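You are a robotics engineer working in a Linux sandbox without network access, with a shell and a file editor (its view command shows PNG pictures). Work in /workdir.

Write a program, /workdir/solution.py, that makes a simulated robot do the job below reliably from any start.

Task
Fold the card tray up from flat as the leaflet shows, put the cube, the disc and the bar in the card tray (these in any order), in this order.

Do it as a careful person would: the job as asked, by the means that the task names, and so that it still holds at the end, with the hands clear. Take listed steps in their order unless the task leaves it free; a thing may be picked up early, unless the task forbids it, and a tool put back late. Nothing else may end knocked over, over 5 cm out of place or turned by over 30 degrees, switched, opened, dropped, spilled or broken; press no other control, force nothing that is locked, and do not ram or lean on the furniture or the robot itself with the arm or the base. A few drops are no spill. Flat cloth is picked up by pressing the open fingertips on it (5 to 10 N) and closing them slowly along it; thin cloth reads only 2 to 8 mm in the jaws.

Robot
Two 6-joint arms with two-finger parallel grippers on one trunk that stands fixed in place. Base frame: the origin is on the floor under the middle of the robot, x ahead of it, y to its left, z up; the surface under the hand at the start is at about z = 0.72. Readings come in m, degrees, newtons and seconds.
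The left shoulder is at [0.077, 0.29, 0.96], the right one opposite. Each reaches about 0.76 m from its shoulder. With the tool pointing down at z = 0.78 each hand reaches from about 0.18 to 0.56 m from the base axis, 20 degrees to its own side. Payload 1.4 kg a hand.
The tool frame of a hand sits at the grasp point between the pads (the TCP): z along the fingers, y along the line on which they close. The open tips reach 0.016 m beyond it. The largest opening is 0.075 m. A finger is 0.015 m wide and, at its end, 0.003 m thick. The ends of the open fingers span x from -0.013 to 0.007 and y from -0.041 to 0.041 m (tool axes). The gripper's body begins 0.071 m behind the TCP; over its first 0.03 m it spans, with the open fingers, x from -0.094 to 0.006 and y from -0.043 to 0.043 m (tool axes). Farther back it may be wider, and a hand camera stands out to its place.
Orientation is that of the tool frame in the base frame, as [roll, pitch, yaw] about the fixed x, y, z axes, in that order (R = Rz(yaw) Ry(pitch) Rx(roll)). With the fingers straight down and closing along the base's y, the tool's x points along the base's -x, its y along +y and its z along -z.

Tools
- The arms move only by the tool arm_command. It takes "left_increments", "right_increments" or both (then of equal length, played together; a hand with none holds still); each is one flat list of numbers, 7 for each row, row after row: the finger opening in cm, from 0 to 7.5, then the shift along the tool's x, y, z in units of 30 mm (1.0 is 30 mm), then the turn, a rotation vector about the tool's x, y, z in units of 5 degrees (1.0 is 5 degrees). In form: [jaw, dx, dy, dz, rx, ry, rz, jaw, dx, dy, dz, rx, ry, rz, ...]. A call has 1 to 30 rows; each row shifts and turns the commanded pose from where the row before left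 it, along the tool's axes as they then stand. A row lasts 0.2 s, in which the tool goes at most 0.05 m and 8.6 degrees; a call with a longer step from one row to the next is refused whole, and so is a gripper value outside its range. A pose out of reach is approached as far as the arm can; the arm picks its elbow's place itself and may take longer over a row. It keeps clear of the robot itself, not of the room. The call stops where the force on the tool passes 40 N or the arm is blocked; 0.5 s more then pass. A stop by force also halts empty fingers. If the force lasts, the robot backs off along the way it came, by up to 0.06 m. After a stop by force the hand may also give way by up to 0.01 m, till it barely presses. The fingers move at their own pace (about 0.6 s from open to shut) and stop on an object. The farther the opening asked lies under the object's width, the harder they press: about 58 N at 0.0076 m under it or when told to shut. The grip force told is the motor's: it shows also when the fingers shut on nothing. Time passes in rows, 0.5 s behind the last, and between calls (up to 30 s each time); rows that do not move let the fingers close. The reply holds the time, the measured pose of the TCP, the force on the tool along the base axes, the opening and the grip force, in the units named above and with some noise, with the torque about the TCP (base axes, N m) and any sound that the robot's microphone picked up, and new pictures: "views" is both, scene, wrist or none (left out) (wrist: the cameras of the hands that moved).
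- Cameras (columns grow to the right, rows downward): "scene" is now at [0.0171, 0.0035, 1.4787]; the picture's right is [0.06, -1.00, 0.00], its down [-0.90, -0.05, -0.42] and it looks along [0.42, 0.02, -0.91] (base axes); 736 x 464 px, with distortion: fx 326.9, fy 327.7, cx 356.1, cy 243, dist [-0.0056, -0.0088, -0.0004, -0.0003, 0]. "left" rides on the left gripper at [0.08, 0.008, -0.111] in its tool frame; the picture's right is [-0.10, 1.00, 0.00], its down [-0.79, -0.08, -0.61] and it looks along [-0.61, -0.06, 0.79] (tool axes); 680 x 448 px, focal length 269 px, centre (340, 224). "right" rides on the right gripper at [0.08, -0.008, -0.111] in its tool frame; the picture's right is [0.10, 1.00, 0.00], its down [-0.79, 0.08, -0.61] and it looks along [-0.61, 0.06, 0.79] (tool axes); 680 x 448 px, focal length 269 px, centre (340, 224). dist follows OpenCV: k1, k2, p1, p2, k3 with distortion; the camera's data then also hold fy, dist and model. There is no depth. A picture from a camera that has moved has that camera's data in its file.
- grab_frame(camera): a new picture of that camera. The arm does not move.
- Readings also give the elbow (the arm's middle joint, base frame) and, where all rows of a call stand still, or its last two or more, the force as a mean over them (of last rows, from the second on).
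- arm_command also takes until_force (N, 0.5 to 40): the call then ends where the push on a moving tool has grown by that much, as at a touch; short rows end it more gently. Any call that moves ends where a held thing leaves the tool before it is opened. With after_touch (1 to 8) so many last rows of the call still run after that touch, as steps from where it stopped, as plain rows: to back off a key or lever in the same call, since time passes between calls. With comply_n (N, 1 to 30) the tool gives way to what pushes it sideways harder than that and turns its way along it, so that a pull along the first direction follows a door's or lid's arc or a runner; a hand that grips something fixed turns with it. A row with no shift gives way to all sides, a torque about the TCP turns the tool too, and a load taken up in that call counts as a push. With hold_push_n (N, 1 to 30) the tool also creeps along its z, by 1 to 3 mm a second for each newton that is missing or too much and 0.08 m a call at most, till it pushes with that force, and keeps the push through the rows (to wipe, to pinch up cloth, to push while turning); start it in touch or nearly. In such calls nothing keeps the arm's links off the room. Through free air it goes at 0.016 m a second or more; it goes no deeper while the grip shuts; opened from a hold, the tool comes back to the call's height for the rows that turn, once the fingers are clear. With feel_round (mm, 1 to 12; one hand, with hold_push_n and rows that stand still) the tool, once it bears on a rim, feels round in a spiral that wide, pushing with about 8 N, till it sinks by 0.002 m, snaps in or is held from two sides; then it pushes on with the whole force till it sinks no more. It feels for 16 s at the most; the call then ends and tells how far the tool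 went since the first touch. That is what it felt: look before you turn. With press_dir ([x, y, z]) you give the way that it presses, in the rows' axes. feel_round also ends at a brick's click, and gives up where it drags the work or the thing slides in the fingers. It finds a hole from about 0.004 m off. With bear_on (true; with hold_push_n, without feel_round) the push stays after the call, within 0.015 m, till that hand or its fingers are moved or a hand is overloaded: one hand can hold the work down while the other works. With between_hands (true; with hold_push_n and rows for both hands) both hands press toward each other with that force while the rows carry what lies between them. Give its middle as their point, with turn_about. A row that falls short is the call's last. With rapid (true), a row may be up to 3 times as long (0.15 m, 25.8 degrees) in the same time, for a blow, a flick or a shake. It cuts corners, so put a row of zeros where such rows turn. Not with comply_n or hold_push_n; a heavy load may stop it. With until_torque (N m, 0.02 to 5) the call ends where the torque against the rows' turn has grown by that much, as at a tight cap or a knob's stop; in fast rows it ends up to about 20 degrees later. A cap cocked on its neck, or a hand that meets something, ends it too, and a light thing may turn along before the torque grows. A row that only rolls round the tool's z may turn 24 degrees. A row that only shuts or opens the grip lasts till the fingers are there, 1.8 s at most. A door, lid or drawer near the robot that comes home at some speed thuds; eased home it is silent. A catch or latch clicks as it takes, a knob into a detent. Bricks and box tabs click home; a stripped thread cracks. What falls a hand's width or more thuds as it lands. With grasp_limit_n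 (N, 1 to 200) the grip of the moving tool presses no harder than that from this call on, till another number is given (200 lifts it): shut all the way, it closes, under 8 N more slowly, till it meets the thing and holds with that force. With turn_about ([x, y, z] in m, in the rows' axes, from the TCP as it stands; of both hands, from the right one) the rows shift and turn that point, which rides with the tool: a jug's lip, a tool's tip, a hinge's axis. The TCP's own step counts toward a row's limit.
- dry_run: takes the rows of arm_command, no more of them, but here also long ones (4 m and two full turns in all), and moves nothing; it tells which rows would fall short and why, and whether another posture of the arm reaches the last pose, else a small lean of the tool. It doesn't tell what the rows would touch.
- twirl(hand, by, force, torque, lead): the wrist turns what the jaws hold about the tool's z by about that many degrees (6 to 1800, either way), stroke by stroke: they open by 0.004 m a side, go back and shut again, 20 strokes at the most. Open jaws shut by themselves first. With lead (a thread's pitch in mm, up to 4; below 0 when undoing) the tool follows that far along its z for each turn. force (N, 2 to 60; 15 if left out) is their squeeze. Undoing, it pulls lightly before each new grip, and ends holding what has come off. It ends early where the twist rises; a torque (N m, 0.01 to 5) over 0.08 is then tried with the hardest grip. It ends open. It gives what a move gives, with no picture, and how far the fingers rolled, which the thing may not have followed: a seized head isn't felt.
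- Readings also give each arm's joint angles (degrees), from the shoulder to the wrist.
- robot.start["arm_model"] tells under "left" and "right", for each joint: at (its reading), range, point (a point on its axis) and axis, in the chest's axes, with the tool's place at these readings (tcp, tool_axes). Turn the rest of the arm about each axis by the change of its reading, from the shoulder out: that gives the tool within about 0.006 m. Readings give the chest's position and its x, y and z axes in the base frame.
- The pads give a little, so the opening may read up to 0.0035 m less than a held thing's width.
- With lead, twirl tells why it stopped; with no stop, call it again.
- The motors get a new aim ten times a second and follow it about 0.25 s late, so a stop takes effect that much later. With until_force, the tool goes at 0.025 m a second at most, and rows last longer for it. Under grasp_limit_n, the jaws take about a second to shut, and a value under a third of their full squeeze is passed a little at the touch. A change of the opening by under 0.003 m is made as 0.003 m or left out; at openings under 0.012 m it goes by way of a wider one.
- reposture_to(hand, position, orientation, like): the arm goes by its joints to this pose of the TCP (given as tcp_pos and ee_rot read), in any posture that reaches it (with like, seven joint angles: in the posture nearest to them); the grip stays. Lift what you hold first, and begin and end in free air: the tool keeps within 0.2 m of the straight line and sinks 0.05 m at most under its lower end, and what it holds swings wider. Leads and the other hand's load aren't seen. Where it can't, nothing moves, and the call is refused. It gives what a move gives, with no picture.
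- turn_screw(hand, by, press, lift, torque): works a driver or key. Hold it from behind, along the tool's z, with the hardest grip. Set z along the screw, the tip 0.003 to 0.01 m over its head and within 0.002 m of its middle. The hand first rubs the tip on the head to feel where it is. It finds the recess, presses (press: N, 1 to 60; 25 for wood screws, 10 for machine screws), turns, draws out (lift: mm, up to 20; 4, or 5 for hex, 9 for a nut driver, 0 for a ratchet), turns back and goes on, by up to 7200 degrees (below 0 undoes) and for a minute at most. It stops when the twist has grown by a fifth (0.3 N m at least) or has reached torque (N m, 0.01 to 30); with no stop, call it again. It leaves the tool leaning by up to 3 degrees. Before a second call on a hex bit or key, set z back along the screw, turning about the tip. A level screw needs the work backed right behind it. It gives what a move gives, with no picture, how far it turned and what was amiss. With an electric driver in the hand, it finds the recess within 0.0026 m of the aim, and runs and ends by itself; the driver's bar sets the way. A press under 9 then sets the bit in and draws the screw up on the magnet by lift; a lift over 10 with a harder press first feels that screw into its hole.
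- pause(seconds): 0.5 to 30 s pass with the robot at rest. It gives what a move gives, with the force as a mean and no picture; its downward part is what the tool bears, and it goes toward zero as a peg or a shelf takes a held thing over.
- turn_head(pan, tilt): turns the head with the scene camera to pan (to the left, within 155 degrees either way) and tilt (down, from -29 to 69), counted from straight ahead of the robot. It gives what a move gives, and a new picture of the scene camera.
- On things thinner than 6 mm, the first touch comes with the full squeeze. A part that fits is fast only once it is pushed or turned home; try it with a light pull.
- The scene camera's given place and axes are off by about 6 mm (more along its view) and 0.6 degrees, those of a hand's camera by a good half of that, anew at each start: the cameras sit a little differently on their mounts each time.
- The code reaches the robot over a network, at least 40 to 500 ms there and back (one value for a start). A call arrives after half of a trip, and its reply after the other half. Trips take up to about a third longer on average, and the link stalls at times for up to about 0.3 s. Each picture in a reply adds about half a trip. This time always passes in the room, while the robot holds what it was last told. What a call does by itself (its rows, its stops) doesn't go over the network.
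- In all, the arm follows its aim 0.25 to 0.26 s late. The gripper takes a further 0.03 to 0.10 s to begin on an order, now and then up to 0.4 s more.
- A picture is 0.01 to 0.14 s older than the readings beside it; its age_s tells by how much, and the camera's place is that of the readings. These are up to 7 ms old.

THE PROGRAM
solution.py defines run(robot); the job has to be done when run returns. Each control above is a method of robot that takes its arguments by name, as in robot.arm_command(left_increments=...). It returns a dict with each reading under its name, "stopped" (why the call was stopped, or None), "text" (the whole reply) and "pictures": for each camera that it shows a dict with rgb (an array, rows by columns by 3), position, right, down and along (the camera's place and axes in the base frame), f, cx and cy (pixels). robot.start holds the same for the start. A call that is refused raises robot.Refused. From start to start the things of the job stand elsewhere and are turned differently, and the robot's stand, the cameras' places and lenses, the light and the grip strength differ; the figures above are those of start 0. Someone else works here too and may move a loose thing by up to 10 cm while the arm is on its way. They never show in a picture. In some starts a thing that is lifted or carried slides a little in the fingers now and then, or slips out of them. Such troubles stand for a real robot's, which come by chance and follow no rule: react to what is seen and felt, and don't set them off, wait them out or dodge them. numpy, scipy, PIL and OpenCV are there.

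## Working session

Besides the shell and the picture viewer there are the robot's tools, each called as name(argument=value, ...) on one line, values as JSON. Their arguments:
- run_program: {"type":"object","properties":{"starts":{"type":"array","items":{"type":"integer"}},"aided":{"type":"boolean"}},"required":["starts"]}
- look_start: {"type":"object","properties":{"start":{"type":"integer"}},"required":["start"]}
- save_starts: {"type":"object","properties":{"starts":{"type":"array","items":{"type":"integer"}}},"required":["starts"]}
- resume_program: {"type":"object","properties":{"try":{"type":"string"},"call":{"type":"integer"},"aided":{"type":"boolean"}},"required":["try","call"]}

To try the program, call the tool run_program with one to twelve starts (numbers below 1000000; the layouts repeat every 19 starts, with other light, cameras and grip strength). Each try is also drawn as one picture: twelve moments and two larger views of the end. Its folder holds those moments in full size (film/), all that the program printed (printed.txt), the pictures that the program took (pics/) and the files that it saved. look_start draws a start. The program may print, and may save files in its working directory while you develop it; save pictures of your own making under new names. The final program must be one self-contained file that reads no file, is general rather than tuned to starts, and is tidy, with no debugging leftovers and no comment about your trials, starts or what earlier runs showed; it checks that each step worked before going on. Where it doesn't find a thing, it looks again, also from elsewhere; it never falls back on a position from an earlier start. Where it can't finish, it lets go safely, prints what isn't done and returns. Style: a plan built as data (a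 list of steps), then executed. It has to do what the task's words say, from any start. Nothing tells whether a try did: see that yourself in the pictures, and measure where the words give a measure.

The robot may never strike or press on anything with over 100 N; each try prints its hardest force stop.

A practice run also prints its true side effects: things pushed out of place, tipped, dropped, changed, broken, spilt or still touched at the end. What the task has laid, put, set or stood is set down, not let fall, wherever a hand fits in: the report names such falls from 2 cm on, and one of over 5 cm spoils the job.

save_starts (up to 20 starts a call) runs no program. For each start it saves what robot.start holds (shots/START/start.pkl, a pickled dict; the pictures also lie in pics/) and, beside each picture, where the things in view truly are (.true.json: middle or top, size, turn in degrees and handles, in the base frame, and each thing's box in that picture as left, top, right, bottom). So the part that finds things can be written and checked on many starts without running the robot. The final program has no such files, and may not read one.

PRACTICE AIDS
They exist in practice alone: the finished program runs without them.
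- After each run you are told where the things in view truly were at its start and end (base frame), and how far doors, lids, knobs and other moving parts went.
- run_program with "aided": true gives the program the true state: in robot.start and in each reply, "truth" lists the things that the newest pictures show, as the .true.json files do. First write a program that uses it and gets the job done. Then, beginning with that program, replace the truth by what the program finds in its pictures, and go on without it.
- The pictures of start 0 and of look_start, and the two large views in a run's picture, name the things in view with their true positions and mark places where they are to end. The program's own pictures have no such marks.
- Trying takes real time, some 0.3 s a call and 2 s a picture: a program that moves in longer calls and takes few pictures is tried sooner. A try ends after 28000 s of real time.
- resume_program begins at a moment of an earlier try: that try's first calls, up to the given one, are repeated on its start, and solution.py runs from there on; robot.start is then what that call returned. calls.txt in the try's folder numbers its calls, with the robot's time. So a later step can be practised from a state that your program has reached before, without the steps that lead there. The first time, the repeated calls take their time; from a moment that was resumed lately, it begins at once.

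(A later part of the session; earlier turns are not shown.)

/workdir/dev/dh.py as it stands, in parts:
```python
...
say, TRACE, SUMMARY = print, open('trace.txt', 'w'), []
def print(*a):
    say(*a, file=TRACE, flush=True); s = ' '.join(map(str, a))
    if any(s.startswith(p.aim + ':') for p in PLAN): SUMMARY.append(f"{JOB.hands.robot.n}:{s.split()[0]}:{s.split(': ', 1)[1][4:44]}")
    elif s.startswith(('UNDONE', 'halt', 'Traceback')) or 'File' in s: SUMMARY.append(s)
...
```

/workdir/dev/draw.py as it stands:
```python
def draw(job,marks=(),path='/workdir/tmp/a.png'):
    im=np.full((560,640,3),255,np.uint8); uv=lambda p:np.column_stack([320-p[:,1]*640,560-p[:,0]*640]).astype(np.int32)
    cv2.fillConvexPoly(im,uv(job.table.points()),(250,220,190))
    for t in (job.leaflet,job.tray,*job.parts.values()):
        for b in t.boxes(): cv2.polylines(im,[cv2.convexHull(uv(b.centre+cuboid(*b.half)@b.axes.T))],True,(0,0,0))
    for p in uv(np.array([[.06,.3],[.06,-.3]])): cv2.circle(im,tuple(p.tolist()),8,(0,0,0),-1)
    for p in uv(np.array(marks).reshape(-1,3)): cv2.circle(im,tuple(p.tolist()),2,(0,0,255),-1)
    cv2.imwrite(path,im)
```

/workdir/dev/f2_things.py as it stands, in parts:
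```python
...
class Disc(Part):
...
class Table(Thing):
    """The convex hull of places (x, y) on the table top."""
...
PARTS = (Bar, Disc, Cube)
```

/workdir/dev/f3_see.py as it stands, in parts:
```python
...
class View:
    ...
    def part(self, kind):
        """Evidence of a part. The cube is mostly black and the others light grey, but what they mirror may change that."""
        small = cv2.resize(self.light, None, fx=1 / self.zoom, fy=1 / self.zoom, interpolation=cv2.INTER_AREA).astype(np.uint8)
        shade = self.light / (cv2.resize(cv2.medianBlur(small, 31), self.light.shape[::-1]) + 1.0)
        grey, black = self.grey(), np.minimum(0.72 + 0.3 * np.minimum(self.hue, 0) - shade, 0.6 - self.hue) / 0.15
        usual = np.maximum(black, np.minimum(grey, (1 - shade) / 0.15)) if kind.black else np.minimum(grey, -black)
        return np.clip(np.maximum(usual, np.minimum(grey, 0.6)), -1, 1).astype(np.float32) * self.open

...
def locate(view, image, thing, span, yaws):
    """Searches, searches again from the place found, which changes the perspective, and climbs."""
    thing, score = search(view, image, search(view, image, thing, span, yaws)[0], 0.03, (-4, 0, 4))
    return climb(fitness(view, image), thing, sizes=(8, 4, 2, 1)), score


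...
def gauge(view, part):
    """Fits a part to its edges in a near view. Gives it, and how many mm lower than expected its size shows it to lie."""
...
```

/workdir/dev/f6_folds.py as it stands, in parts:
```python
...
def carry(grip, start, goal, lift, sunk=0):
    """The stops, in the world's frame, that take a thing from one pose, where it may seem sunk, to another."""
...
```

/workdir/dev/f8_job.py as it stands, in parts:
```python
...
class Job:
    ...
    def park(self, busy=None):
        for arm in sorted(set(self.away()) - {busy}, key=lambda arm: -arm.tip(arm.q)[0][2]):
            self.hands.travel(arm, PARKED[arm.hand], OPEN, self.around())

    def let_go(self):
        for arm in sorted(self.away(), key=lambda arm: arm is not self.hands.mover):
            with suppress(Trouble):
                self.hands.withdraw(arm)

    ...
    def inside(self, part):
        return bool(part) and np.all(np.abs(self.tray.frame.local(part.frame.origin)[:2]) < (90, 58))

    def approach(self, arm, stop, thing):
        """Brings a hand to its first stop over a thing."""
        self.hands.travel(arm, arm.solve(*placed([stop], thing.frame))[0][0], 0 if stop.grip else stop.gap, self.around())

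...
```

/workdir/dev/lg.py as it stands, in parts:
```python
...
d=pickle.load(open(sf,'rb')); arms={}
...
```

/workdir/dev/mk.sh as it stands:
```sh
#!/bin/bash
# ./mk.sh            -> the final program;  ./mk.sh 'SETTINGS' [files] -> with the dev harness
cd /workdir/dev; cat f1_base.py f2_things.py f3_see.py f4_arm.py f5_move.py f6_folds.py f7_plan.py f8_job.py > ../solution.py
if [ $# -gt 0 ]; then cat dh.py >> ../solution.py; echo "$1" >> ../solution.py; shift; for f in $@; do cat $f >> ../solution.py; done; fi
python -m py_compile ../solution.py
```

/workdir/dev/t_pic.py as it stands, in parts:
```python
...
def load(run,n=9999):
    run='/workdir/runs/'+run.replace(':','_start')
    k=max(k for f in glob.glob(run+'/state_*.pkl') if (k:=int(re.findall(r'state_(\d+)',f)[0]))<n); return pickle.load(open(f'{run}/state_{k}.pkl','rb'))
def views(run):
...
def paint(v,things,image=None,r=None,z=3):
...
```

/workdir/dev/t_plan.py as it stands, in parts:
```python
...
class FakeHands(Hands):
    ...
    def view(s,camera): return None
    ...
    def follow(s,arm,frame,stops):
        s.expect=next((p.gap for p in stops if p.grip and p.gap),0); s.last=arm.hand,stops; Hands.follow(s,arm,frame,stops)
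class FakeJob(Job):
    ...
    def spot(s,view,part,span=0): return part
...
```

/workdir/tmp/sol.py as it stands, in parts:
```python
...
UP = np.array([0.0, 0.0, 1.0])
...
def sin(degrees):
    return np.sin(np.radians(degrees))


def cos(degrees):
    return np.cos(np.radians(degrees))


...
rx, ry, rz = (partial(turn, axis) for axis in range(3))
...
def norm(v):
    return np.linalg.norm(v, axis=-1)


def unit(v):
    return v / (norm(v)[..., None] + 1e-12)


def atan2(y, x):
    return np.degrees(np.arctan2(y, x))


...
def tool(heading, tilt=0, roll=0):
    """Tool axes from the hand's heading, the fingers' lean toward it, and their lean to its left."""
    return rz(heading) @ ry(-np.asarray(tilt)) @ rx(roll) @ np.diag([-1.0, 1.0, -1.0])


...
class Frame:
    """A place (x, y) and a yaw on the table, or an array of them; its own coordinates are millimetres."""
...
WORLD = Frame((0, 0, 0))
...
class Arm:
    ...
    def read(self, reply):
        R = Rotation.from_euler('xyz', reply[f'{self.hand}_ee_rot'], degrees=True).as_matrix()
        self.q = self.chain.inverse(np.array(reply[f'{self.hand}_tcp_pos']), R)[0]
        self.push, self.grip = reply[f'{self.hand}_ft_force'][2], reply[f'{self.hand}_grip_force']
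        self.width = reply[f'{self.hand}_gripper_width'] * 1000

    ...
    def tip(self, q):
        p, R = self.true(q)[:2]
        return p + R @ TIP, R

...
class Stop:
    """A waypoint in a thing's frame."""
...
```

```bash
cd /workdir; cat runs/091_start105/trace.txt | head -40; cat runs/091_start105/printed.txt | head; ls runs/091_start105 runs/091_start105/pics | head -40; cat dev/t_mc.py; cat dev/t_106.py; cat dev/t_pic.py
```

```text
disc [0.8 0.2 0.7] spot None
gauge [ 804.   169.8 3000. ] 16.5
Traceback (most recent call last):
  File "solution.py", line 1869, in run
    if 'experiment' in globals(): return experiment(job)
                                         ~~~~~~~~~~^^^^^
  File "solution.py", line 1893, in experiment
    H.follow(arm, WORLD, stops[:3]); H.view(hand); print('pressed', K[kind.name])
    ~~~~~~~~^^^^^^^^^^^^^^^^^^^^^^^
  File "solution.py", line 1850, in follow
    _follow(self, arm, frame, stops)
    ~~~~~~~^^^^^^^^^^^^^^^^^^^^^^^^^
  File "solution.py", line 943, in follow
    rows.append(self.line(arm, rows[-1][-1] if rows else [*arm.aim, arm.jaw], p - UP * sink * (stop.press > 0), R, stop))
                ~~~~~~~~~^^^^^^^^^^^^^^^^^^^^^^^^^^^^^^^^^^^^^^^^^^^^^^^^^^^^^^^^^^^^^^^^^^^^^^^^^^^^^^^^^^^^^^^^^^^^^^^
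  File "solution.py", line 914, in line
    raise Trouble(f'the {arm.hand} hand cannot reach')
<run_path>.Trouble: the left hand cannot reach

olution.py", line 1893, in experiment
    H.follow(arm, WORLD, stops[:3]); H.view(hand); print('pressed', K[kind.name])
    ~~~~~~~~^^^^^^^^^^^^^^^^^^^^^^^
  File "solution.py", line 1850, in follow
    _follow(self, arm, frame, stops)
    ~~~~~~~^^^^^^^^^^^^^^^^^^^^^^^^^
  File "solution.py", line 943, in follow
    rows.append(self.line(arm, rows[-1][-1] if rows else [*arm.aim, arm.jaw], p - UP * sink * (stop.press > 0), R, stop))
                ~~~~~~~~~^^^^^^^^^^^^^^^^^^^^^^^^^^^^^^^^^^^^^^^^^^^^^^^^^^^^^^^^^^^^^^^^^^^^^^^^^^^^^^^^^^^^^^^^^^^^^^^
  File "solution.py", line 914, in line
runs/091_start105:
calls.txt
film
film.png
log.pkl
pics
printed.txt
resumed.txt
solution.py
trace.txt

runs/091_start105/pics:
639_scene.json
639_scene.png
640_scene.json
640_scene.png
642_left.json
642_left.png
"""dev: python t_mc.py a b [step] -> the plan in noisy random worlds"""
exec(open('/workdir/dev/t_plan.py').read().split("PLAN[0].act,")[0].replace("open('/workdir/tmp/sol.py','w').write(src); ",""))
U=np.array([[1,1],[1,-1]])/2**.5
CORNER=[np.array([(np.array(WORLDS[n]['table'])@U[0]).max(),(np.array(WORLDS[n]['table'])@U[1]).min()]) for n in range(19)]
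def world(seed):
    rng=np.random.default_rng(seed); sh=np.array([[.077,.29],[.077,-.29]])
    reach=max(norm(WORLDS[n][k.name][:2]-sh).min() for n in range(19) for k in PARTS)
    while True:
        c=CORNER[rng.integers(19)]+rng.normal(size=2)*0.005
        def pick(key,n=None,s=0.015,t=5):
            n=rng.integers(19) if n is None else n; p=np.array(WORLDS[n][key],float)
            return np.r_[p[:2]+(c-CORNER[n])@U+rng.normal(size=2)*s,p[2]+rng.normal()*t]
        n=rng.integers(19); w=dict(leaflet=pick('leaflet',n),tray=pick('tray',n if rng.random()<0.5 else None))
        if not(0.285<w['tray'][0]<0.46 and -0.23<w['tray'][1]<-0.02): continue
        P=grid(np.arange(-1.2,0.001,0.01),np.arange(0,0.7,0.01)); P=(P+c)@U; tray=Tray(w['tray']); leaf=Leaflet(w['leaflet'])
        true=Table(P); cloud=tray.frame.world(tray.cloud())
        if true.inside(cloud).min()<-25 or clearance(cloud,leaf.boxes())<8: continue
        P=P[(P[:,0]>0.195)&(P[:,1]>-0.61)]; P3=np.c_[P,np.full(len(P),TABLE)]
        w['table']=P[np.min([b.distance(P3) for b in tray.boxes()],0)>0.006]; w['true']=P; boxes=tray.boxes()+leaf.boxes()
        for k in PARTS:
            for _ in range(30):
                p=pick(rng.choice(['cube','disc','bar']),s=0.02,t=180); part=k(p); pts=part.frame.world(part.cloud())
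                if true.inside(pts).min()>15 and clearance(pts,boxes)>35 and norm(p[:2]-sh).min()<reach: w[k.name]=p; boxes=boxes+part.boxes(); break
        if all(k.name in w for k in PARTS): return w
class NoisyJob(FakeJob):
    def __init__(s,seed):
        FakeJob.__init__(s,seed%19); s.w=world(seed) if seed>=19*10 else dict(WORLDS[seed%19]); s.rng=np.random.default_rng(seed); s.seed=seed
        s.w['leaflet']=s.w['leaflet']+s.rng.normal(size=3)*(0.004,0.004,1.5)
    def look(s,arms=(),outcomes=({},)):
        o=dict(outcomes[0]); r=s.rng; c=next(iter(o),None); d=r.normal(size=3)*(0.0015,0.0015,0.6)
        if c and c[0]=='wall':
            d[:2]+=s.tray.frame.R[:2,1]*c[1]*(0.004 if o[c]<57 else 0.008 if o[c]<80 else 0.005); o[c]+=r.normal()*(4 if o[c]<57 else 1.5)
            if o[c]>80: s.tray=s.tray.changed(0,{('ear',e,c[1]):-8 for e in SIGNS if ('ear',e,c[1]) not in s.tray.marks})
        s.tray=s.tray.changed(d*(3 if c and len(o)==1 and c[0]=='outer' else 1)); FakeJob.look(s,arms,[o])
        if 'true' in s.w and hasattr(Table,'joined'):
            P=s.w['true']; P3=np.c_[P,np.full(len(P),TABLE)]; s.table=s.table.joined(Table(P[np.min([b.distance(P3) for b in s.tray.boxes()],0)>0.006]))
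def state(job): return dict(table=job.table.points()[:,:2],leaflet=job.leaflet.frame.pose,tray=(job.tray.frame.pose,job.tray.angles,job.tray.marks),parts={k.name:p.frame.pose for k,p in job.parts.items()},placed=[k.name for k in job.placed])
def stuck(seed):
    job=NoisyJob(seed); d=pickle.load(open(f'/workdir/tmp/mc_{seed}.pkl','rb'))
    job.table,job.leaflet,job.tray=Table(d['table']),Leaflet(d['leaflet']),Tray(*d['tray'][:2]).marked(*d['tray'][2]); job.calibrated=True
    job.parts={k:k(d['parts'][k.name]) for k in PARTS if k.name in d['parts']}; job.placed={k for k in PARTS if k.name in d['placed']}
    for a in job.arms: a.aim=a.q=PARKED[a.hand]
    return job
def drive(job):
    for step in PLAN:
        fails=0
        for _ in range(step.moves):
            if step.done(job): break
            try: before=state(job) if job.tray else None; step.act(job)
            except Trouble as t:
                job.story.append(f'<{t}>'); fails+=1; job.let_go()
                with suppress(Trouble): job.park()
                if fails>2 or 'reached' in str(t): pickle.dump(before,open(f'/workdir/tmp/mc_{job.seed}.pkl','wb')); return step.aim
        if not step.done(job): pickle.dump(state(job),open(f'/workdir/tmp/mc_{job.seed}.pkl','wb')); return 'LIMIT '+step.aim
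PLAN[0].act,PLAN[1].act=FakeJob.survey,FakeJob.calibrate
if __name__=='__main__':
    for n in range(*map(int,sys.argv[1:])) if ',' not in sys.argv[1] else eval(sys.argv[1]):
        t=time.time(); job=NoisyJob(n); undone=drive(job)
        print(n,'UNDONE '+undone if undone else 'ok',f'{time.time()-t:.0f}s moves',sum('[' in x for x in job.story),'|',' '.join(job.story),flush=True)
exec(open('t_pic.py').read())
job=job_at('090:106',353); tray=job.tray
print(tray.frame.pose,{k:round(v) for k,v in tray.angles.items()},tray.marks,job.leaflet.frame.pose)
works=ear_stage(tray); boxes=job.around(tray); print([w.mark for w in works])
work=works[0]
for arm in job.arms:
    print(arm.hand,'folds',np.array([leeway(arm,f,tray.frame.pose[None],boxes)[1][0] for f in work.folds]),'holds',np.array([leeway(arm,f,tray.frame.pose[None],boxes)[1][0] for f in work.holds]))
    print('  grips',np.sort([leeway(arm,g,tray.frame.pose[None],boxes)[1][0] for g in tray_grips(tray)])[::-1][:12])
places = grid(*TRAY_AREA, tray.frame.yaw + np.arange(0,360,10)); frames=Frame(places)
gaps = clearance(frames.world(tray.cloud()), boxes)
for margin in (10,5):
    free = (job.table.inside(frames.world(FOOTPRINT)).min(1) > 0) & (gaps > 5 + margin)
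    ch=choose(job.arms,work,places[free],boxes,margin); g=places[free][ch[:,0]>=0]
    print(margin,free.sum(),len(g),Counter(np.round(wrap(g[:,2])).astype(int).tolist()))
    print(Counter(np.round(wrap(places[free][:,2])).astype(int).tolist()))
print('table',job.table.points()[:,:2]*1000)
print('now',clearance(tray.frame.world(tray.cloud()),boxes), clearance(tray.frame.world(tray.cloud()),[SHELF]))
import time
places = grid(np.arange(0.27,0.62,0.01),np.arange(-0.3,0.22,0.01), tray.frame.yaw + np.arange(0,360,10)); frames=Frame(places)
ok=job.table.inside(frames.world(FOOTPRINT)).min(1) > 0; places=places[ok]; frames=Frame(places)
gaps = clearance(frames.world(tray.cloud()), boxes)
for margin in (10,5,3):
    free = gaps > 5 + margin
    ch=choose(job.arms,work,places[free],boxes,margin); g=places[free][ch[:,0]>=0]
    print(margin,free.sum(),len(g),sorted(Counter(np.round(wrap(g[:,2])).astype(int).tolist()).items()))
    print('  ',g[np.abs(wrap(g[:,2]+108))<60][:12]*(1000,1000,1))
print(sorted(Counter(np.round(wrap(places[free][:,2])).astype(int).tolist()).items()))
im=np.full((900,900,3),255,np.uint8); px=lambda P:np.stack([450-P[...,1]*800,850-P[...,0]*800],-1).astype(np.int32)
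cv2.polylines(im,[px(job.table.points())],True,(255,0,0))
for b in job.around()+[SHELF]: cv2.polylines(im,[cv2.convexHull(px(b.centre+cuboid(*b.half)@b.axes.T))],True,(0,0,0))
for p in px(places[free]): cv2.circle(im,tuple(map(int,p)),1,(0,160,0))
for p in px(g): cv2.circle(im,tuple(map(int,p)),3,(0,0,255))
cv2.imwrite('o1.png',im[150:800,100:900])
"""dev: view(run, n) -> the View of call n, with calibration and hidden arms; load(run, n) -> state"""
import sys,pickle,json,glob,re,os,numpy as np
exec(''.join(open(f'/workdir/dev/{f}.py').read() for f in 'f1_base f2_things f3_see f4_arm f5_move f6_folds f7_plan f8_job'.split()))
np.set_printoptions(precision=1,suppress=True,linewidth=200)
def load(run,n=9999):
    run='/workdir/runs/'+run.replace(':','_start')
    k=max(k for f in glob.glob(run+'/state_*.pkl') if (k:=int(re.findall(r'state_(\d+)',f)[0]))<n); return pickle.load(open(f'{run}/state_{k}.pkl','rb'))
def views(run):
    d=load(run); run='/workdir/runs/'+run.replace(':','_start'); arms={}
    for h,v in zip(HANDS,d['arms']): arms[h]=Arm(d['start'],h); arms[h].__dict__.update(v)
    head=Head(); head.__dict__.update(d['head'])
    G=pickle.load(open(run+'/log.pkl','rb')); F=sorted(glob.glob(run+'/pics/*.png'),key=lambda f:int(f.split('/')[-1].split('_')[0])); F=F[-sum(bool(g[3].get('pictures')) for g in G):]; k=-1; last={}; out={}
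    for n,name,kw,o in G:
        last={**last,**o}
        if not o.get('pictures'): continue
        k+=1
        def make(c=kw.get('camera','scene'),f=F[k],last=last):
            for a in arms.values(): a.read(last)
            pic=json.load(open(f[:-3]+'json')); pic['rgb']=cv2.imread(f)[...,::-1]; v=(head if c=='scene' else arms[c]).view(pic); v.hide_shelf(); v.rgb=pic['rgb']; v.truth={t['name']:t for t in last.get('truth',[])}
            for a in arms.values(): v.hide(a.balls(a.q,a.width),RADII+.003)
            return v
        make.camera=kw.get('camera','scene'); out[n]=make
    return out
def paint(v,things,image=None,r=None,z=3):
    im=np.clip(v.rgb[...,::-1]*1.5,0,255).astype(np.uint8).copy() if image is None else cv2.cvtColor(((image+1)*127).astype(np.uint8),cv2.COLOR_GRAY2BGR)
    x,y=v.project(things[0].frame.origin+UP*.01).astype(int) if r else (0,0)
    if r: im=cv2.getRectSubPix(im,(2*r,2*r),(float(x)-.5,float(y)-.5))
    im=cv2.resize(im,None,fx=z,fy=z,interpolation=cv2.INTER_CUBIC)
    for th,col in zip(things,((0,255,0),(0,0,255),(255,128,0))):
        uv=(v.project(th.points())-((x-r,y-r) if r else 0)+.5)*z
        for h in v.outline(th)[1]: cv2.polylines(im,[uv[h].astype(np.int32)],True,col,1)
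    return im
exec(open('/workdir/dev/draw.py').read())
def job_at(run,n=9999):
    d=load(run,n)
    class R: start=d['start']
    job=Job(R)
    for a,v in zip(job.hands.arms,d['arms']): a.__dict__.update(v)
    job.table,job.tray,job.leaflet=Table(d['table']),Tray(*d['tray']).marked(*d['marks']),Leaflet(d['leaflet'])
    job.parts={k:k(d['parts'][k.name]) for k in PARTS if k.name in d['parts']}; job.placed={k for k in PARTS if k.name in d['placed']}; job.d=d
    return job
```

View /workdir/runs/091_start105/pics/642_left.png

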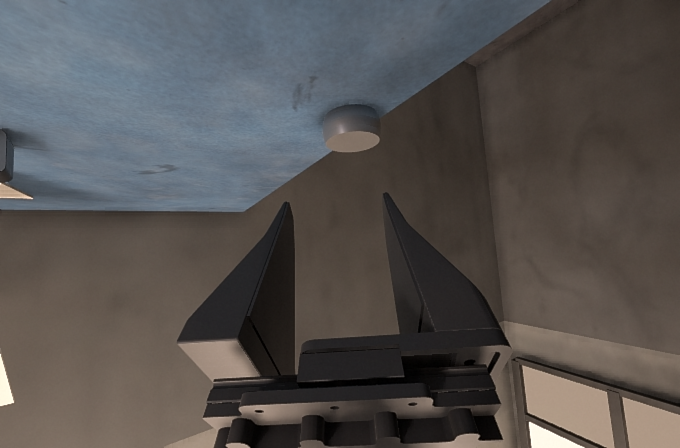

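```bash
cd /workdir/dev; cat t_plan.py; cat t_drag.py; python - <<'E'
import pickle,numpy as np
W=pickle.load(open('worlds.pkl','rb'))
sh=np.array([[.077,.29],[.077,-.29]])
for k in ('bar','disc','cube'):
    print(k,sorted([int(1000*np.linalg.norm(np.array(W[n][k][:2])-sh,axis=1).min()) for n in range(19)]))
    print('   from base axis',sorted([int(1000*np.linalg.norm(np.array(W[n][k][:2]))) for n in range(19)]))
E
```

```text
"""dev: runs the plan against an ideal kinematic world, on the saved layouts"""
import sys,pickle,json,time,numpy as np
src=''.join(open(f'/workdir/dev/{f}.py').read() for f in 'f1_base f2_things f3_see f4_arm f5_move f6_folds f7_plan f8_job'.split())
open('/workdir/tmp/sol.py','w').write(src); exec(compile(src,'/workdir/tmp/sol.py','exec'))
np.set_printoptions(precision=3,suppress=True,linewidth=200)
WORLDS=pickle.load(open('/workdir/dev/worlds.pkl','rb'))
exec(open('/workdir/dev/draw.py').read())
gauge=lambda view,part:(part,0)
class Robot:
    Refused=RuntimeError
    def __init__(s,n): s.start=pickle.load(open(f'/workdir/shots/{n}/start.pkl','rb'))
class FakeHands(Hands):
    rows=0
    def call(s,control,**kw): return {}
    def view(s,camera): return None
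    def settle(s,arm): pass
    def bear(s,*a): return 0.
    def play(s,arm,rows,limit=FIRM,**o):
        p,R=arm.chain.forward(np.vstack([arm.aim,rows[:,:6]]))[:2]
        if norm(np.diff(p,axis=0)).max()>0.05 or norm(rotvec(R[:-1].swapaxes(1,2)@R[1:])).max()>8.6: print('  LONG ROW',norm(np.diff(p,axis=0)).max(),norm(rotvec(R[:-1].swapaxes(1,2)@R[1:])).max())
        arm.aim=arm.q=rows[-1,:6]; arm.jaw=rows[-1,6]; arm.width=arm.jaw or s.expect; arm.push=np.nan; arm.grip=20*(arm.jaw<60); s.rows+=len(rows)
    def follow(s,arm,frame,stops):
        s.expect=next((p.gap for p in stops if p.grip and p.gap),0); s.last=arm.hand,stops; Hands.follow(s,arm,frame,stops)
class FakeJob(Job):
    def __init__(s,n):
        Job.__init__(s,Robot(n)); s.hands.__class__=FakeHands; s.hands.expect=0; s.w=WORLDS[n]; s.story=[]
    def survey(s):
        for arm in s.away(): s.hands.travel(arm,np.r_[arm.aim[0],PARKED[arm.hand][1:]],OPEN,[])
        s.park(); w=s.w
        s.table,s.tray,s.leaflet=Table(w['table']),Tray(w['tray']),Leaflet(w['leaflet']); s.parts={k:k(w[k.name]) for k in PARTS}
    def calibrate(s): s.calibrated=True
    def check_tray(s,arm): pass
    def spot(s,view,part,span=0): return part
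    def look(s,arms=(),outcomes=({},)):
        for arm in arms:
            if not s.gaze(arm,s.tray.points(),s.tray.frame): s.story.append('NOGAZE')
        s.park(); s.tray=s.tray.changed(0,outcomes[0]); o=outcomes[0]
        if len(o)==3: s.tray=s.tray.marked(('locked',list(o)[0][1]))
        s.tray=s.tray.marked(*[('square',k) for k in SIGNS if s.tray.angles['wall',k]>SQUARE])
        hand=(arms[0].hand if arms else s.hands.last[0])[0]
        if o: c=list(o)[0]; s.story.append(f"{hand}:{c[0][0]}{''.join('+' if k>0 else '-' for k in c[1:])}{o[c]:.0f}")
        elif arms: s.story.append(f"[{hand} {s.tray.frame.pose[0]:.2f},{s.tray.frame.pose[1]:.2f},{wrap(s.tray.frame.yaw):.0f}]")
        else: s.story.append(f"{hand}:part{len(s.placed)}")
PLAN[0].act,PLAN[1].act=FakeJob.survey,FakeJob.calibrate
if __name__=='__main__':
    for n in map(int,sys.argv[1:]) if sys.argv[1:] else range(19):
        if WORLDS[n].get('bad'): continue
        t=time.time(); job=FakeJob(n); undone=carry_out(job,PLAN)
        print(n,np.array(job.w['tray']),' '.join(job.story),'| UNDONE '+undone[0].aim if undone else '| ok',f'{time.time()-t:.0f}s rows {job.hands.rows}',flush=True)
exec(open('t_pic.py').read())
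job=job_at('090:105',580); arm=job.hands.cameras['left']; c=arm.chain
print(c.foot*1000,c.out,c.upper,c.fore,c.drop,c.hand*1000)
def reach(tilt,spin,h,gap,off=0):
    best=None
    for d in np.arange(0.6,0.8,0.002):
        R=tool(-20+off,tilt)@rz(spin); low=-int(np.sign(R[2,1])) if spin else 0
        s=Stop(np.r_[(np.array([.077,.29])+d*np.array([cos(-20),sin(-20)]))*1000,h],R,gap,low)
        q,sp=arm.solve(*placed([s],WORLD)); b=arm.balls(q,np.array([gap]))[0]
        if sp[0]>3: best=d,((b[FINGERS:,2]-RADII[FINGERS:]).min()-TABLE)*1000,(b[FINGERS:,2]-RADII[FINGERS:]).argmin(),q[0]
    return best
for h in (20,33):
  for gap in (10,40):
    for spin in (0,30,45,-30,-45):
        print(h,gap,spin,' | '.join(f'{t}: {r[0]*1000:.0f} z{r[1]:.0f}' if (r:=reach(t,spin,h,gap)) else f'{t}: -' for t in (55,60,64,68,72,76)))
print(reach(68,45,20,40))
bar [414, 435, 452, 487, 498, 523, 529, 530, 557, 558, 574, 587, 589, 589, 609, 670, 684, 688, 712]
   from base axis [479, 508, 514, 518, 550, 562, 590, 598, 638, 647, 664, 667, 673, 675, 676, 707, 716, 734, 735]
disc [392, 460, 462, 472, 476, 539, 540, 541, 565, 567, 591, 593, 600, 614, 625, 626, 646, 647, 677]
   from base axis [395, 492, 516, 518, 550, 559, 565, 579, 583, 621, 638, 646, 655, 677, 688, 689, 697, 699, 708]
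cube [369, 376, 382, 404, 460, 481, 482, 488, 493, 500, 512, 516, 538, 559, 611, 612, 642, 645, 668]
   from base axis [387, 406, 439, 449, 467, 527, 532, 534, 539, 552, 568, 584, 585, 599, 637, 639, 681, 688, 691]
```

```bash
cd /workdir/dev; cat > t_edge.py <<'E'
exec(open('t_pic.py').read())
W=pickle.load(open('worlds.pkl','rb')); sh=np.array([[.077,.29],[.077,-.29]])
out=[]
for n in range(19):
    t=Table(W[n]['table'])
    for k in PARTS:
        p=np.array(W[n][k.name][:2]); s=sh[norm(p-sh).argmin()]; d=unit(p-s); ray=p+d*np.arange(0,0.5,0.002)[:,None]
        out.append((int(t.inside(p)),int((t.inside(ray)>0).sum()*2),int(norm(p-s)*1000),n,k.name))
for o in sorted(out,key=lambda o:o[1])[:14]: print(o)
print(sorted(o[0] for o in out)[:14])
E
python t_edge.py; cat > t_v.py <<'E'
exec(open('t_pic.py').read())
import shutil
shutil.copy('/workdir/runs/090_start105/state_579.pkl','/workdir/runs/091_start105/state_579.pkl')
V=views('091:105'); v=V[max(V)](); d=Disc((0.767,0.176,0))
ims=[paint(v,[d],r=80,z=2),paint(v,[d],v.part(Disc),r=80,z=2),paint(v,[d],np.clip(v.hue,-1,1),r=80,z=2)]
cv2.imwrite('o1.png',np.hstack(ims)); print(locate(v,v.part(Disc),d,0.04,[0])[1],v.pos*1000)
E
python t_v.py
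```

```text
(-12, 0, 646, 15, 'disc')
(-30, 0, 481, 16, 'cube')
(18, 74, 684, 17, 'bar')
(80, 92, 712, 12, 'bar')
(57, 112, 512, 4, 'cube')
(66, 122, 587, 5, 'bar')
(-19, 122, 600, 10, 'disc')
(70, 128, 625, 11, 'disc')
(106, 150, 688, 16, 'bar')
(-6, 156, 557, 18, 'bar')
(102, 180, 574, 6, 'bar')
(141, 180, 565, 17, 'disc')
(158, 184, 670, 8, 'bar')
(126, 212, 612, 15, 'cube')
[-30, -19, -13, -12, -6, 13, 18, 18, 19, 34, 47, 52, 54, 57]
0.5325425863265991 [556.2 220.6 816.3]
```

```bash
cd /workdir/dev; cat > x4.py <<'E'
def dragging(part, heading, tilt, spin, gap=10):
    """A hold by friction on a part's top, with the hand laid as flat as its camera allows."""
    top = rz(heading) @ (part.size[2] * 0.7 - 20, 0, 0) + UP * part.size[2]
    at = partial(Stop, R=tool(heading, tilt) @ rz(spin), gap=gap)
    return (Stop(top + rz(heading) @ (-55, 0, 45), tool(heading, 46), 50), at(top + 11 * UP, pace=12, rest=1, settle=True),
            at(top - 2 * UP, pace=4, press=12))
def experiment(job):
    H = job.hands; K = H.robot.known
    for kind, hand, spin, pull in ((Disc, 'left', 45, 0.06), (Cube, 'right', -45, 0.06)):
        arm = H.cameras[hand]; job.park(arm); H.view('scene'); c = np.array(K[kind.name]['centre'])
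        part = kind((c[0], c[1], K[kind.name]['yaw'])); heading = atan2(*(c - arm.chain.foot)[1::-1])
        grip = dragging(part, heading - part.frame.yaw, 64, spin)
        job.approach(arm, grip[0], part); view = H.view(hand); seen = job.spot(view, part); print(kind.name, c * 1000, 'spot', seen and seen.frame.pose * 1000)
        seen, sunk = gauge(view, seen) if seen else (part, 8); print('gauge', seen.frame.pose * 1000, sunk)
        goal = seen.frame.pose - pull * np.array([cos(heading), sin(heading), 0])
        stops = carry(grip, seen.frame.pose, goal, 0, sunk)
        try:
            H.follow(arm, WORLD, stops[:3]); H.view(hand); H.view('scene'); print('pressed', K[kind.name], arm.push, arm.tip(arm.q)[0] * 1000)
            H.follow(arm, WORLD, stops[2:])
        except Trouble as t: print('T', t); job.let_go()
        job.park(); H.view('scene'); print('after', K[kind.name], 'goal', goal * 1000); say(kind.name, c * 1000, K[kind.name]['centre'], K[kind.name].get('tilt'))
E
./mk.sh 'RESUME="090_start105/state_579.pkl"; FIRST=7' x4.py
```

```text
(no output)
```

resume_program(try="090_start105", call=579, aided=true)

```text
start 105: the program ran to its end; ended at 1918 s after 73 calls; force stops 0; side effects: none; picture: runs/092_start105/film.png
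truly, at the start (base frame, m): card tray middle [0.384, -0.102, 0.721], turned -132.0 degrees; cube middle [0.686, -0.085, 0.736], turned 31.0 degrees; card tray inside top [0.387, -0.105, 0.723], turned -132.0 degrees; disc middle [0.667, 0.176, 0.73], turned -100.0 degrees; bar middle [0.578, 0.118, 0.729], turned -167.0 degrees; card tray right outer wall middle [0.3, -0.195, 0.721], turned to 0.0 degrees (shut 90.0, open 0.0); card tray right front ear middle [0.238, -0.135, 0.721], turned to 0.0 degrees (shut 90.0, open 0.0); card tray front wall middle [0.319, -0.043, 0.721], turned to 0.0 degrees (shut 90.0, open 0.0); card tray right wall top middle [0.28, -0.217, 0.721], turned to 0.0 degrees (shut 90.0, open 0.0); card tray right inner wall middle [0.261, -0.239, 0.721], turned to 0.0 degrees (shut 90.0, open 0.0); card tray right back ear middle [0.367, -0.251, 0.721], turned to 0.0 degrees (shut 90.0, open 0.0); card tray back wall middle [0.45, -0.161, 0.721], turned to 0.0 degrees (shut 90.0, open 0.0); card tray left front ear middle [0.402, 0.047, 0.721], turned to 0.0 degrees (shut 90.0, open 0.0); card tray left outer wall middle [0.468, -0.009, 0.721], turned to 0.0 degrees (shut 90.0, open 0.0); card tray left wall top middle [0.488, 0.013, 0.721], turned to 0.0 degrees (shut 90.0, open 0.0); card tray left back ear middle [0.53, -0.07, 0.721], turned to 0.0 degrees (shut 90.0, open 0.0)
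truly, at the end (base frame, m): card tray middle [0.394, -0.143, 0.721], turned 78.0 degrees; cube middle [0.687, -0.085, 0.736], turned 33.0 degrees; card tray inside top [0.39, -0.142, 0.723], turned 78.0 degrees; disc middle [0.727, 0.181, 0.73], turned -22.0 degrees; bar middle [0.39, -0.143, 0.732], turned -117.0 degrees; black air hose middle [0.182, -0.456, 0.724]; red air hose middle [0.149, -0.489, 0.724]; card tray left wall top middle [0.373, -0.236, 0.774], turned to 92.6 degrees (shut 90.0, open 0.0); card tray left outer wall middle [0.373, -0.239, 0.748], turned to 89.5 degrees (shut 90.0, open 0.0); card tray left inner wall middle [0.374, -0.232, 0.748], turned to 86.7 degrees (shut 90.0, open 0.0); yellow air hose middle [0.116, -0.521, 0.724]; black hose plug middle [0.28, -0.553, 0.727], turned 45.0 degrees; red hose plug middle [0.254, -0.594, 0.727], turned 45.0 degrees; card tray back wall middle [0.334, -0.13, 0.748], turned to 90.6 degrees (shut 90.0, open 0.0); yellow hose plug middle [0.221, -0.627, 0.727], turned 45.0 degrees; card tray front wall middle [0.454, -0.156, 0.748], turned to 89.4 degrees (shut 90.0, open 0.0)
truly, parts that move: card tray right outer wall turns from 90 (shut) to 0 (open) degrees: 0 at the start, 0 to 89.5 on the way, 89.5 at the end; card tray right front ear turns from 90 (shut) to 0 (open) degrees: 0 at the start, 0 to 0 on the way, 0 at the end; card tray front wall turns from 90 (shut) to 0 (open) degrees: 0 at the start, 0 to 89.4 on the way, 89.4 at the end; card tray right wall top turns from 90 (shut) to 0 (open) degrees: 0 at the start, 0 to 92.1 on the way, 92.1 at the end; card tray right inner wall turns from 90 (shut) to 0 (open) degrees: 0 at the start, 0 to 87.1 on the way, 87.1 at the end; card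 tray right back ear turns from 90 (shut) to 0 (open) degrees: 0 at the start, 0 to 0 on the way, 0 at the end; card tray back wall turns from 90 (shut) to 0 (open) degrees: 0 at the start, 0 to 90.6 on the way, 90.6 at the end; card tray left front ear turns from 90 (shut) to 0 (open) degrees: 0 at the start, 0 to 0 on the way, 0 at the end
disc [767. 176. 730.] [0.727, 0.181, 0.73] 0
cube [686. -85. 736.] [0.687, -0.085, 0.736] 0
 calls 652 t 1917
```

```bash
cd /workdir; cut -c1-330 runs/092_start105/trace.txt; ls runs/092_start105/pics; cat dev/lg.py | head -30
```

```text
disc [767. 176. 730.] spot None
gauge [ 767.  176. 3000.] 8
pressed {'name': 'disc', 'centre': [0.769, 0.175, 0.73], 'size': [0.046, 0.046, 0.02], 'yaw': 4.0, 'tilt': 0, 'foot_top_z': [0.72, 0.74]} 6.8 [771.  174.9 734.6]
after {'name': 'disc', 'centre': [0.727, 0.181, 0.73], 'size': [0.046, 0.046, 0.02], 'yaw': -22.0, 'tilt': 0, 'foot_top_z': [0.72, 0.74]} goal [ 707.9  186.4 3000. ]
cube [686. -85. 736.] spot [  670.5   -87.1 31000. ]
gauge [  684.8   -82.1 26000. ] 4.5
pressed {'name': 'cube', 'centre': [0.691, -0.084, 0.737], 'size': [0.033, 0.033, 0.033], 'yaw': 32.0, 'tilt': 5, 'foot_top_z': [0.72, 0.755]} 8.9 [698.3 -77.  756.2]
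after {'name': 'cube', 'centre': [0.687, -0.085, 0.736], 'size': [0.033, 0.033, 0.033], 'yaw': 33.0, 'tilt': 0, 'foot_top_z': [0.72, 0.753]} goal [  628.   -101.6 26000. ]
640_scene.json
640_scene.png
641_scene.json
641_scene.png
643_left.json
643_left.png
652_left.json
652_left.png
653_scene.json
653_scene.png
674_scene.json
674_scene.png
675_scene.json
675_scene.png
677_right.json
677_right.png
686_right.json
686_right.png
687_scene.json
687_scene.png
713_scene.json
713_scene.png
"""dev: python lg.py RUN a b  -> readings of calls a..b in the tray frame of the last state before a"""
import os,sys,pickle,glob,re,numpy as np
exec(''.join(open(f'/workdir/dev/{f}.py').read() for f in 'f1_base f2_things f3_see f4_arm'.split()))
np.set_printoptions(precision=1,suppress=True,linewidth=200)
run=glob.glob(f'/workdir/runs/{sys.argv[1]}'.replace(':','_start')+('' if ':' in sys.argv[1] else '*'))[0]; a,b=int(sys.argv[2]),int(sys.argv[3])
if len(sys.argv)>4: sf='/workdir/runs/'+sys.argv[4]
else:
    k=max([n for f in glob.glob(run+'/state_*.pkl') if (n:=int(re.findall(r'state_(\d+)',f)[0]))<a],default=None)
    sf=f'{run}/state_{k}.pkl' if k is not None else '/workdir/runs/'+open(run+'/resumed.txt').read()
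d=pickle.load(open(sf,'rb')); arms={}
for h,v in zip(HANDS,d['arms']): arms[h]=Arm(d['start'],h); arms[h].__dict__.update(v)
F=Frame(d['tray'][0])
def ang(R):
    R=F.R.T@R@np.diag([-1,1,-1]); h,t,r=Rotation.from_matrix(R).as_euler('ZYX',degrees=True); return f'h{h:.0f} t{-t:.0f} r{r:.0f}'
hs=[]
for n,name,kw,o in pickle.load(open(run+'/log.pkl','rb')):
    if not a<=n<=b or 'left_tcp_pos' not in o: continue
    hs=[h for h in HANDS if f'{h}_increments' in kw] or (hs if name=='pause' else [])
    for h in hs:
        arm=arms[h]; arm.read(o); p,R=arm.tip(arm.q); rows=np.reshape(kw.get(f'{h}_increments',[0]*7),(-1,7))
        T=' '.join(f"{''.join(w[0] for w in t['name'].split()[2:])}={t['now']:.0f}" for t in o.get('truth',[]) if abs(t.get("now",0))>2 and (not os.environ.get("ONLY") or re.search(os.environ["ONLY"],t["name"]))) if o.get('pictures') else ''
        print(n,h[0],len(rows) if name!='pause' else 'P',f'tip {F.local(p)} {ang(R)} F {F.R.T@o[h+"_ft_force"]} jaw {rows[-1,0]*10:.0f}/{arm.width:.1f} g{o[h+"_grip_force"]:.0f}',T,o['stopped'] or '')
```

```bash
cd /workdir/dev; python - <<'E'
import cv2,numpy as np
a=cv2.imread('/workdir/runs/092_start105/pics/652_left.png')[60:330,160:560]; b=cv2.imread('/workdir/runs/092_start105/pics/686_right.png')[60:330,160:560]
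cv2.imwrite('o1.png',np.clip(np.hstack([a,b])[::-1,::-1]*1.5,0,255).astype(np.uint8))
E
cat > lgw.py <<'E'
exec(open('lg.py').read().replace("F=Frame(d['tray'][0])","F=WORLD"))
E
python lgw.py 092 581 660 | cut -c1-100
```

```text
581 l 18 tip [705.1 185.5  64.4] h-10 t46 r-0 F [ 2.6 -0.3  1.6] jaw 50/49.9 g0  
583 l 15 tip [759.8 177.6  21.7] h-76 t39 r55 F [-10.2   3.1   4.4] jaw 10/10.6 g0  
584 l 4 tip [764.3 176.2  16.3] h-77 t40 r57 F [-10.9   2.3   5.8] jaw 10/10.2 g0  
585 l 1 tip [766.5 176.1  16.2] h-78 t40 r57 F [-10.5   2.    5.8] jaw 10/10.2 g0  
586 l 1 tip [767.5 175.1  15.6] h-78 t40 r58 F [-9.3  3.2  6.9] jaw 10/10.2 g0  
587 l 1 tip [768.1 175.4  15.2] h-78 t40 r58 F [-2.  -0.9  5.8] jaw 10/10.2 g0  
588 l 1 tip [769.5 175.6  15.3] h-79 t40 r59 F [-10.6   3.6   7.5] jaw 10/10.2 g0  
589 l 1 tip [770.2 175.1  15. ] h-79 t40 r59 F [-8.2  1.9  6.6] jaw 10/10.2 g0  
590 l 1 tip [771.  174.9  14.6] h-79 t40 r60 F [-2.1  0.9  6.8] jaw 10/10.2 g0  
593 l 4 tip [767.4 175.3  18. ] h-79 t40 r59 F [10.2 -3.2 -4.2] jaw 10/10.2 g0  
594 l 2 tip [766.5 175.4  16.2] h-79 t40 r59 F [-11.6   2.7   5.4] jaw 10/10.2 g0  
595 l 1 tip [766.9 175.   15.6] h-79 t40 r59 F [-9.7  2.1  6.6] jaw 10/10.2 g0  
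596 l 1 tip [769.2 175.6  15.6] h-79 t40 r59 F [-9.9  2.8  7. ] jaw 10/10.2 g0  
597 l 1 tip [769.5 174.5  15.3] h-79 t40 r59 F [-10.4   2.9   6.9] jaw 10/10.2 g0  
598 l 1 tip [770.5 175.3  14.6] h-79 t40 r59 F [-9.9  1.8  8.4] jaw 10/10.2 g0  
599 l 1 tip [771.  175.3  14.4] h-79 t40 r60 F [-11.4   2.5   8.7] jaw 10/10.2 g0  
600 l 2 tip [770.6 174.2  17.1] h-80 t40 r60 F [10.6 -3.3 -1.9] jaw 10/10.2 g0  
601 l 1 tip [770.2 174.7  15.4] h-79 t40 r60 F [-11.    2.1   6.7] jaw 10/10.2 g0  
602 l 1 tip [770.4 174.6  14.6] h-79 t40 r60 F [-5.8  1.5  7.3] jaw 10/10.2 g0  
603 l 1 tip [771.  174.5  14.4] h-80 t40 r60 F [-8.9  2.6  8.8] jaw 10/10.2 g0  
604 l 1 tip [772.3 174.7  14.3] h-80 t40 r60 F [-9.4  2.2  9.8] jaw 10/10.2 g0  
605 l 6 tip [739.9 180.   17.7] h-82 t41 r63 F [ 7.1 -1.6  0.6] jaw 10/10.2 g0  
606 l 1 tip [739.6 180.   16.4] h-82 t41 r62 F [-8.4  2.3  9. ] jaw 10/10.2 g0  
607 l 6 tip [706.5 185.7  18.9] h-83 t41 r64 F [ 5.8 -1.2  1.6] jaw 10/10.2 g0  
608 l 1 tip [706.2 186.2  17.7] h-83 t41 r64 F [-7.   1.7 11.4] jaw 10/10.2 g0  
609 l 1 tip [706.3 186.3  17.6] h-82 t41 r64 F [-6.3  1.2 10.7] jaw 10/10.2 g0  
610 l 2 tip [706.3 186.3  17.6] h-82 t41 r64 F [-6.   1.8  9.6] jaw 10/10.2 g0  
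611 l 15 tip [636.7 200.4  64.4] h-11 t47 r1 F [-0.6  0.7 -3.8] jaw 50/50.2 g0  
612 l 17 tip [225.5 274.2 238.5] h-11 t9 r2 F [ 2.  -1.2  2.4] jaw 75/74.9 g0  
615 r 19 tip [636.3 -99.   79.3] h19 t46 r-0 F [-4.5 -1.1  2.8] jaw 50/49.9 g0  
617 r 15 tip [688.9 -80.9  39.5] h80 t39 r-56 F [-3.7 -1.7  3.7] jaw 10/9.6 g0  
618 r 4 tip [694.  -79.9  36.9] h82 t40 r-58 F [-8.3 -3.6  7.5] jaw 10/9.3 g0  
619 r 1 tip [694.2 -78.6  36.9] h82 t40 r-58 F [-5.2 -2.5  5.8] jaw 10/9.3 g0  
620 r 1 tip [696.1 -78.   36.6] h83 t40 r-59 F [-6.6 -2.5  7.2] jaw 10/9.3 g0  
621 r 1 tip [696.8 -77.6  36.4] h83 t41 r-60 F [-7.1 -2.5  8.2] jaw 10/9.3 g0  
622 r 1 tip [697.  -77.6  36.3] h83 t41 r-60 F [-2.5 -1.   6.5] jaw 10/9.3 g0  
623 r 1 tip [698.  -77.2  36.3] h84 t41 r-61 F [-6.2 -2.5  8.8] jaw 10/9.3 g0  
624 r 1 tip [698.3 -77.   36.2] h84 t41 r-61 F [-5.5 -1.9  8.9] jaw 10/9.3 g0  
627 r 3 tip [695.  -78.   38.7] h83 t40 r-59 F [ 5.7  3.  -2.1] jaw 10/9.3 g0  
628 r 2 tip [694.7 -77.9  37.2] h83 t40 r-59 F [-6.6 -3.7  5.5] jaw 10/9.3 g0  
629 r 1 tip [695.3 -77.5  36.6] h83 t40 r-59 F [-7.4 -3.1  6.8] jaw 10/9.3 g0  
630 r 1 tip [696.8 -77.8  36.2] h83 t40 r-59 F [-7.  -2.8  8.2] jaw 10/9.3 g0  
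631 r 1 tip [696.9 -77.6  36.1] h83 t41 r-60 F [-3.4 -2.1  8. ] jaw 10/9.3 g0  
632 r 1 tip [697.4 -76.8  36.1] h84 t41 r-60 F [-6.1 -2.5  9.2] jaw 10/9.3 g0  
633 r 1 tip [697.7 -77.8  37.5] h84 t41 r-60 F [4.5 1.4 0.5] jaw 10/9.3 g0  
634 r 1 tip [697.4 -77.5  36.1] h84 t41 r-60 F [-7.4 -3.2  8.4] jaw 10/9.3 g0  
635 r 1 tip [697.8 -77.3  35.9] h84 t41 r-61 F [-6.5 -2.8  9.1] jaw 10/9.3 g0  
636 r 6 tip [668.1 -88.7  37. ] h85 t41 r-62 F [4.4 1.8 1.3] jaw 10/9.3 g0  
637 r 1 tip [667.9 -88.4  36.1] h85 t41 r-62 F [-3.  -2.7  8.4] jaw 10/9.3 g0  
638 r 1 tip [668.4 -88.4  36. ] h85 t41 r-63 F [-3.4 -1.7  7.8] jaw 10/9.3 g0  
639 r 1 tip [668.6 -88.   35.8] h85 t42 r-63 F [-2.4 -1.   8.2] jaw 10/9.3 g0  
640 r 1 tip [669.5 -87.7  35.5] h86 t42 r-63 F [-3.  -1.8  8.1] jaw 10/9.3 g0  
641 r 1 tip [670.  -87.1  35.3] h86 t42 r-64 F [-3.6 -0.9  8.4] jaw 10/9.0 g0  
642 r 1 tip [670.3 -87.   35.3] h86 t42 r-64 F [-0.3  0.6  7.6] jaw 10/9.0 g0  
643 r 6 tip [ 622.1 -104.     6.1] h82 t40 r-58 F [ 5.   2.7 -3.3] jaw 10/9.3 g0  
644 r 1 tip [ 622.2 -104.3    4.8] h82 t40 r-57 F [-5.1 -1.5  6.2] jaw 10/9.3 g0  
645 r 1 tip [ 622.4 -104.6    4.3] h82 t40 r-58 F [-5.5 -1.7  8.8] jaw 10/9.3 g0  
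646 r 1 tip [ 622.8 -105.8    4.1] h82 t39 r-58 F [-7.  -2.1  9.8] jaw 10/9.3 g0  
647 r 1 tip [ 622.8 -105.9    4.1] h82 t39 r-58 F [-6.2 -2.5  8.5] jaw 10/9.3 g0  
648 r 1 tip [ 623.6 -106.3    3.7] h82 t39 r-59 F [-7.3 -2.4 11.6] jaw 10/9.3 g0  
649 r 2 tip [ 623.6 -106.4    3.7] h82 t39 r-59 F [-7.  -1.9 11. ] jaw 10/9.3 g0  
650 r 16 tip [ 569.2 -119.1   79.4] h15 t47 r-1 F [ 0.3  0.1 -4.2] jaw 50/50.6 g0  
651 r 22 tip [ 216.6 -367.2  235.5] h-27 t11 r-0 F [ 2.6 -0.1  1.9] jaw 75/74.9 g0  
```

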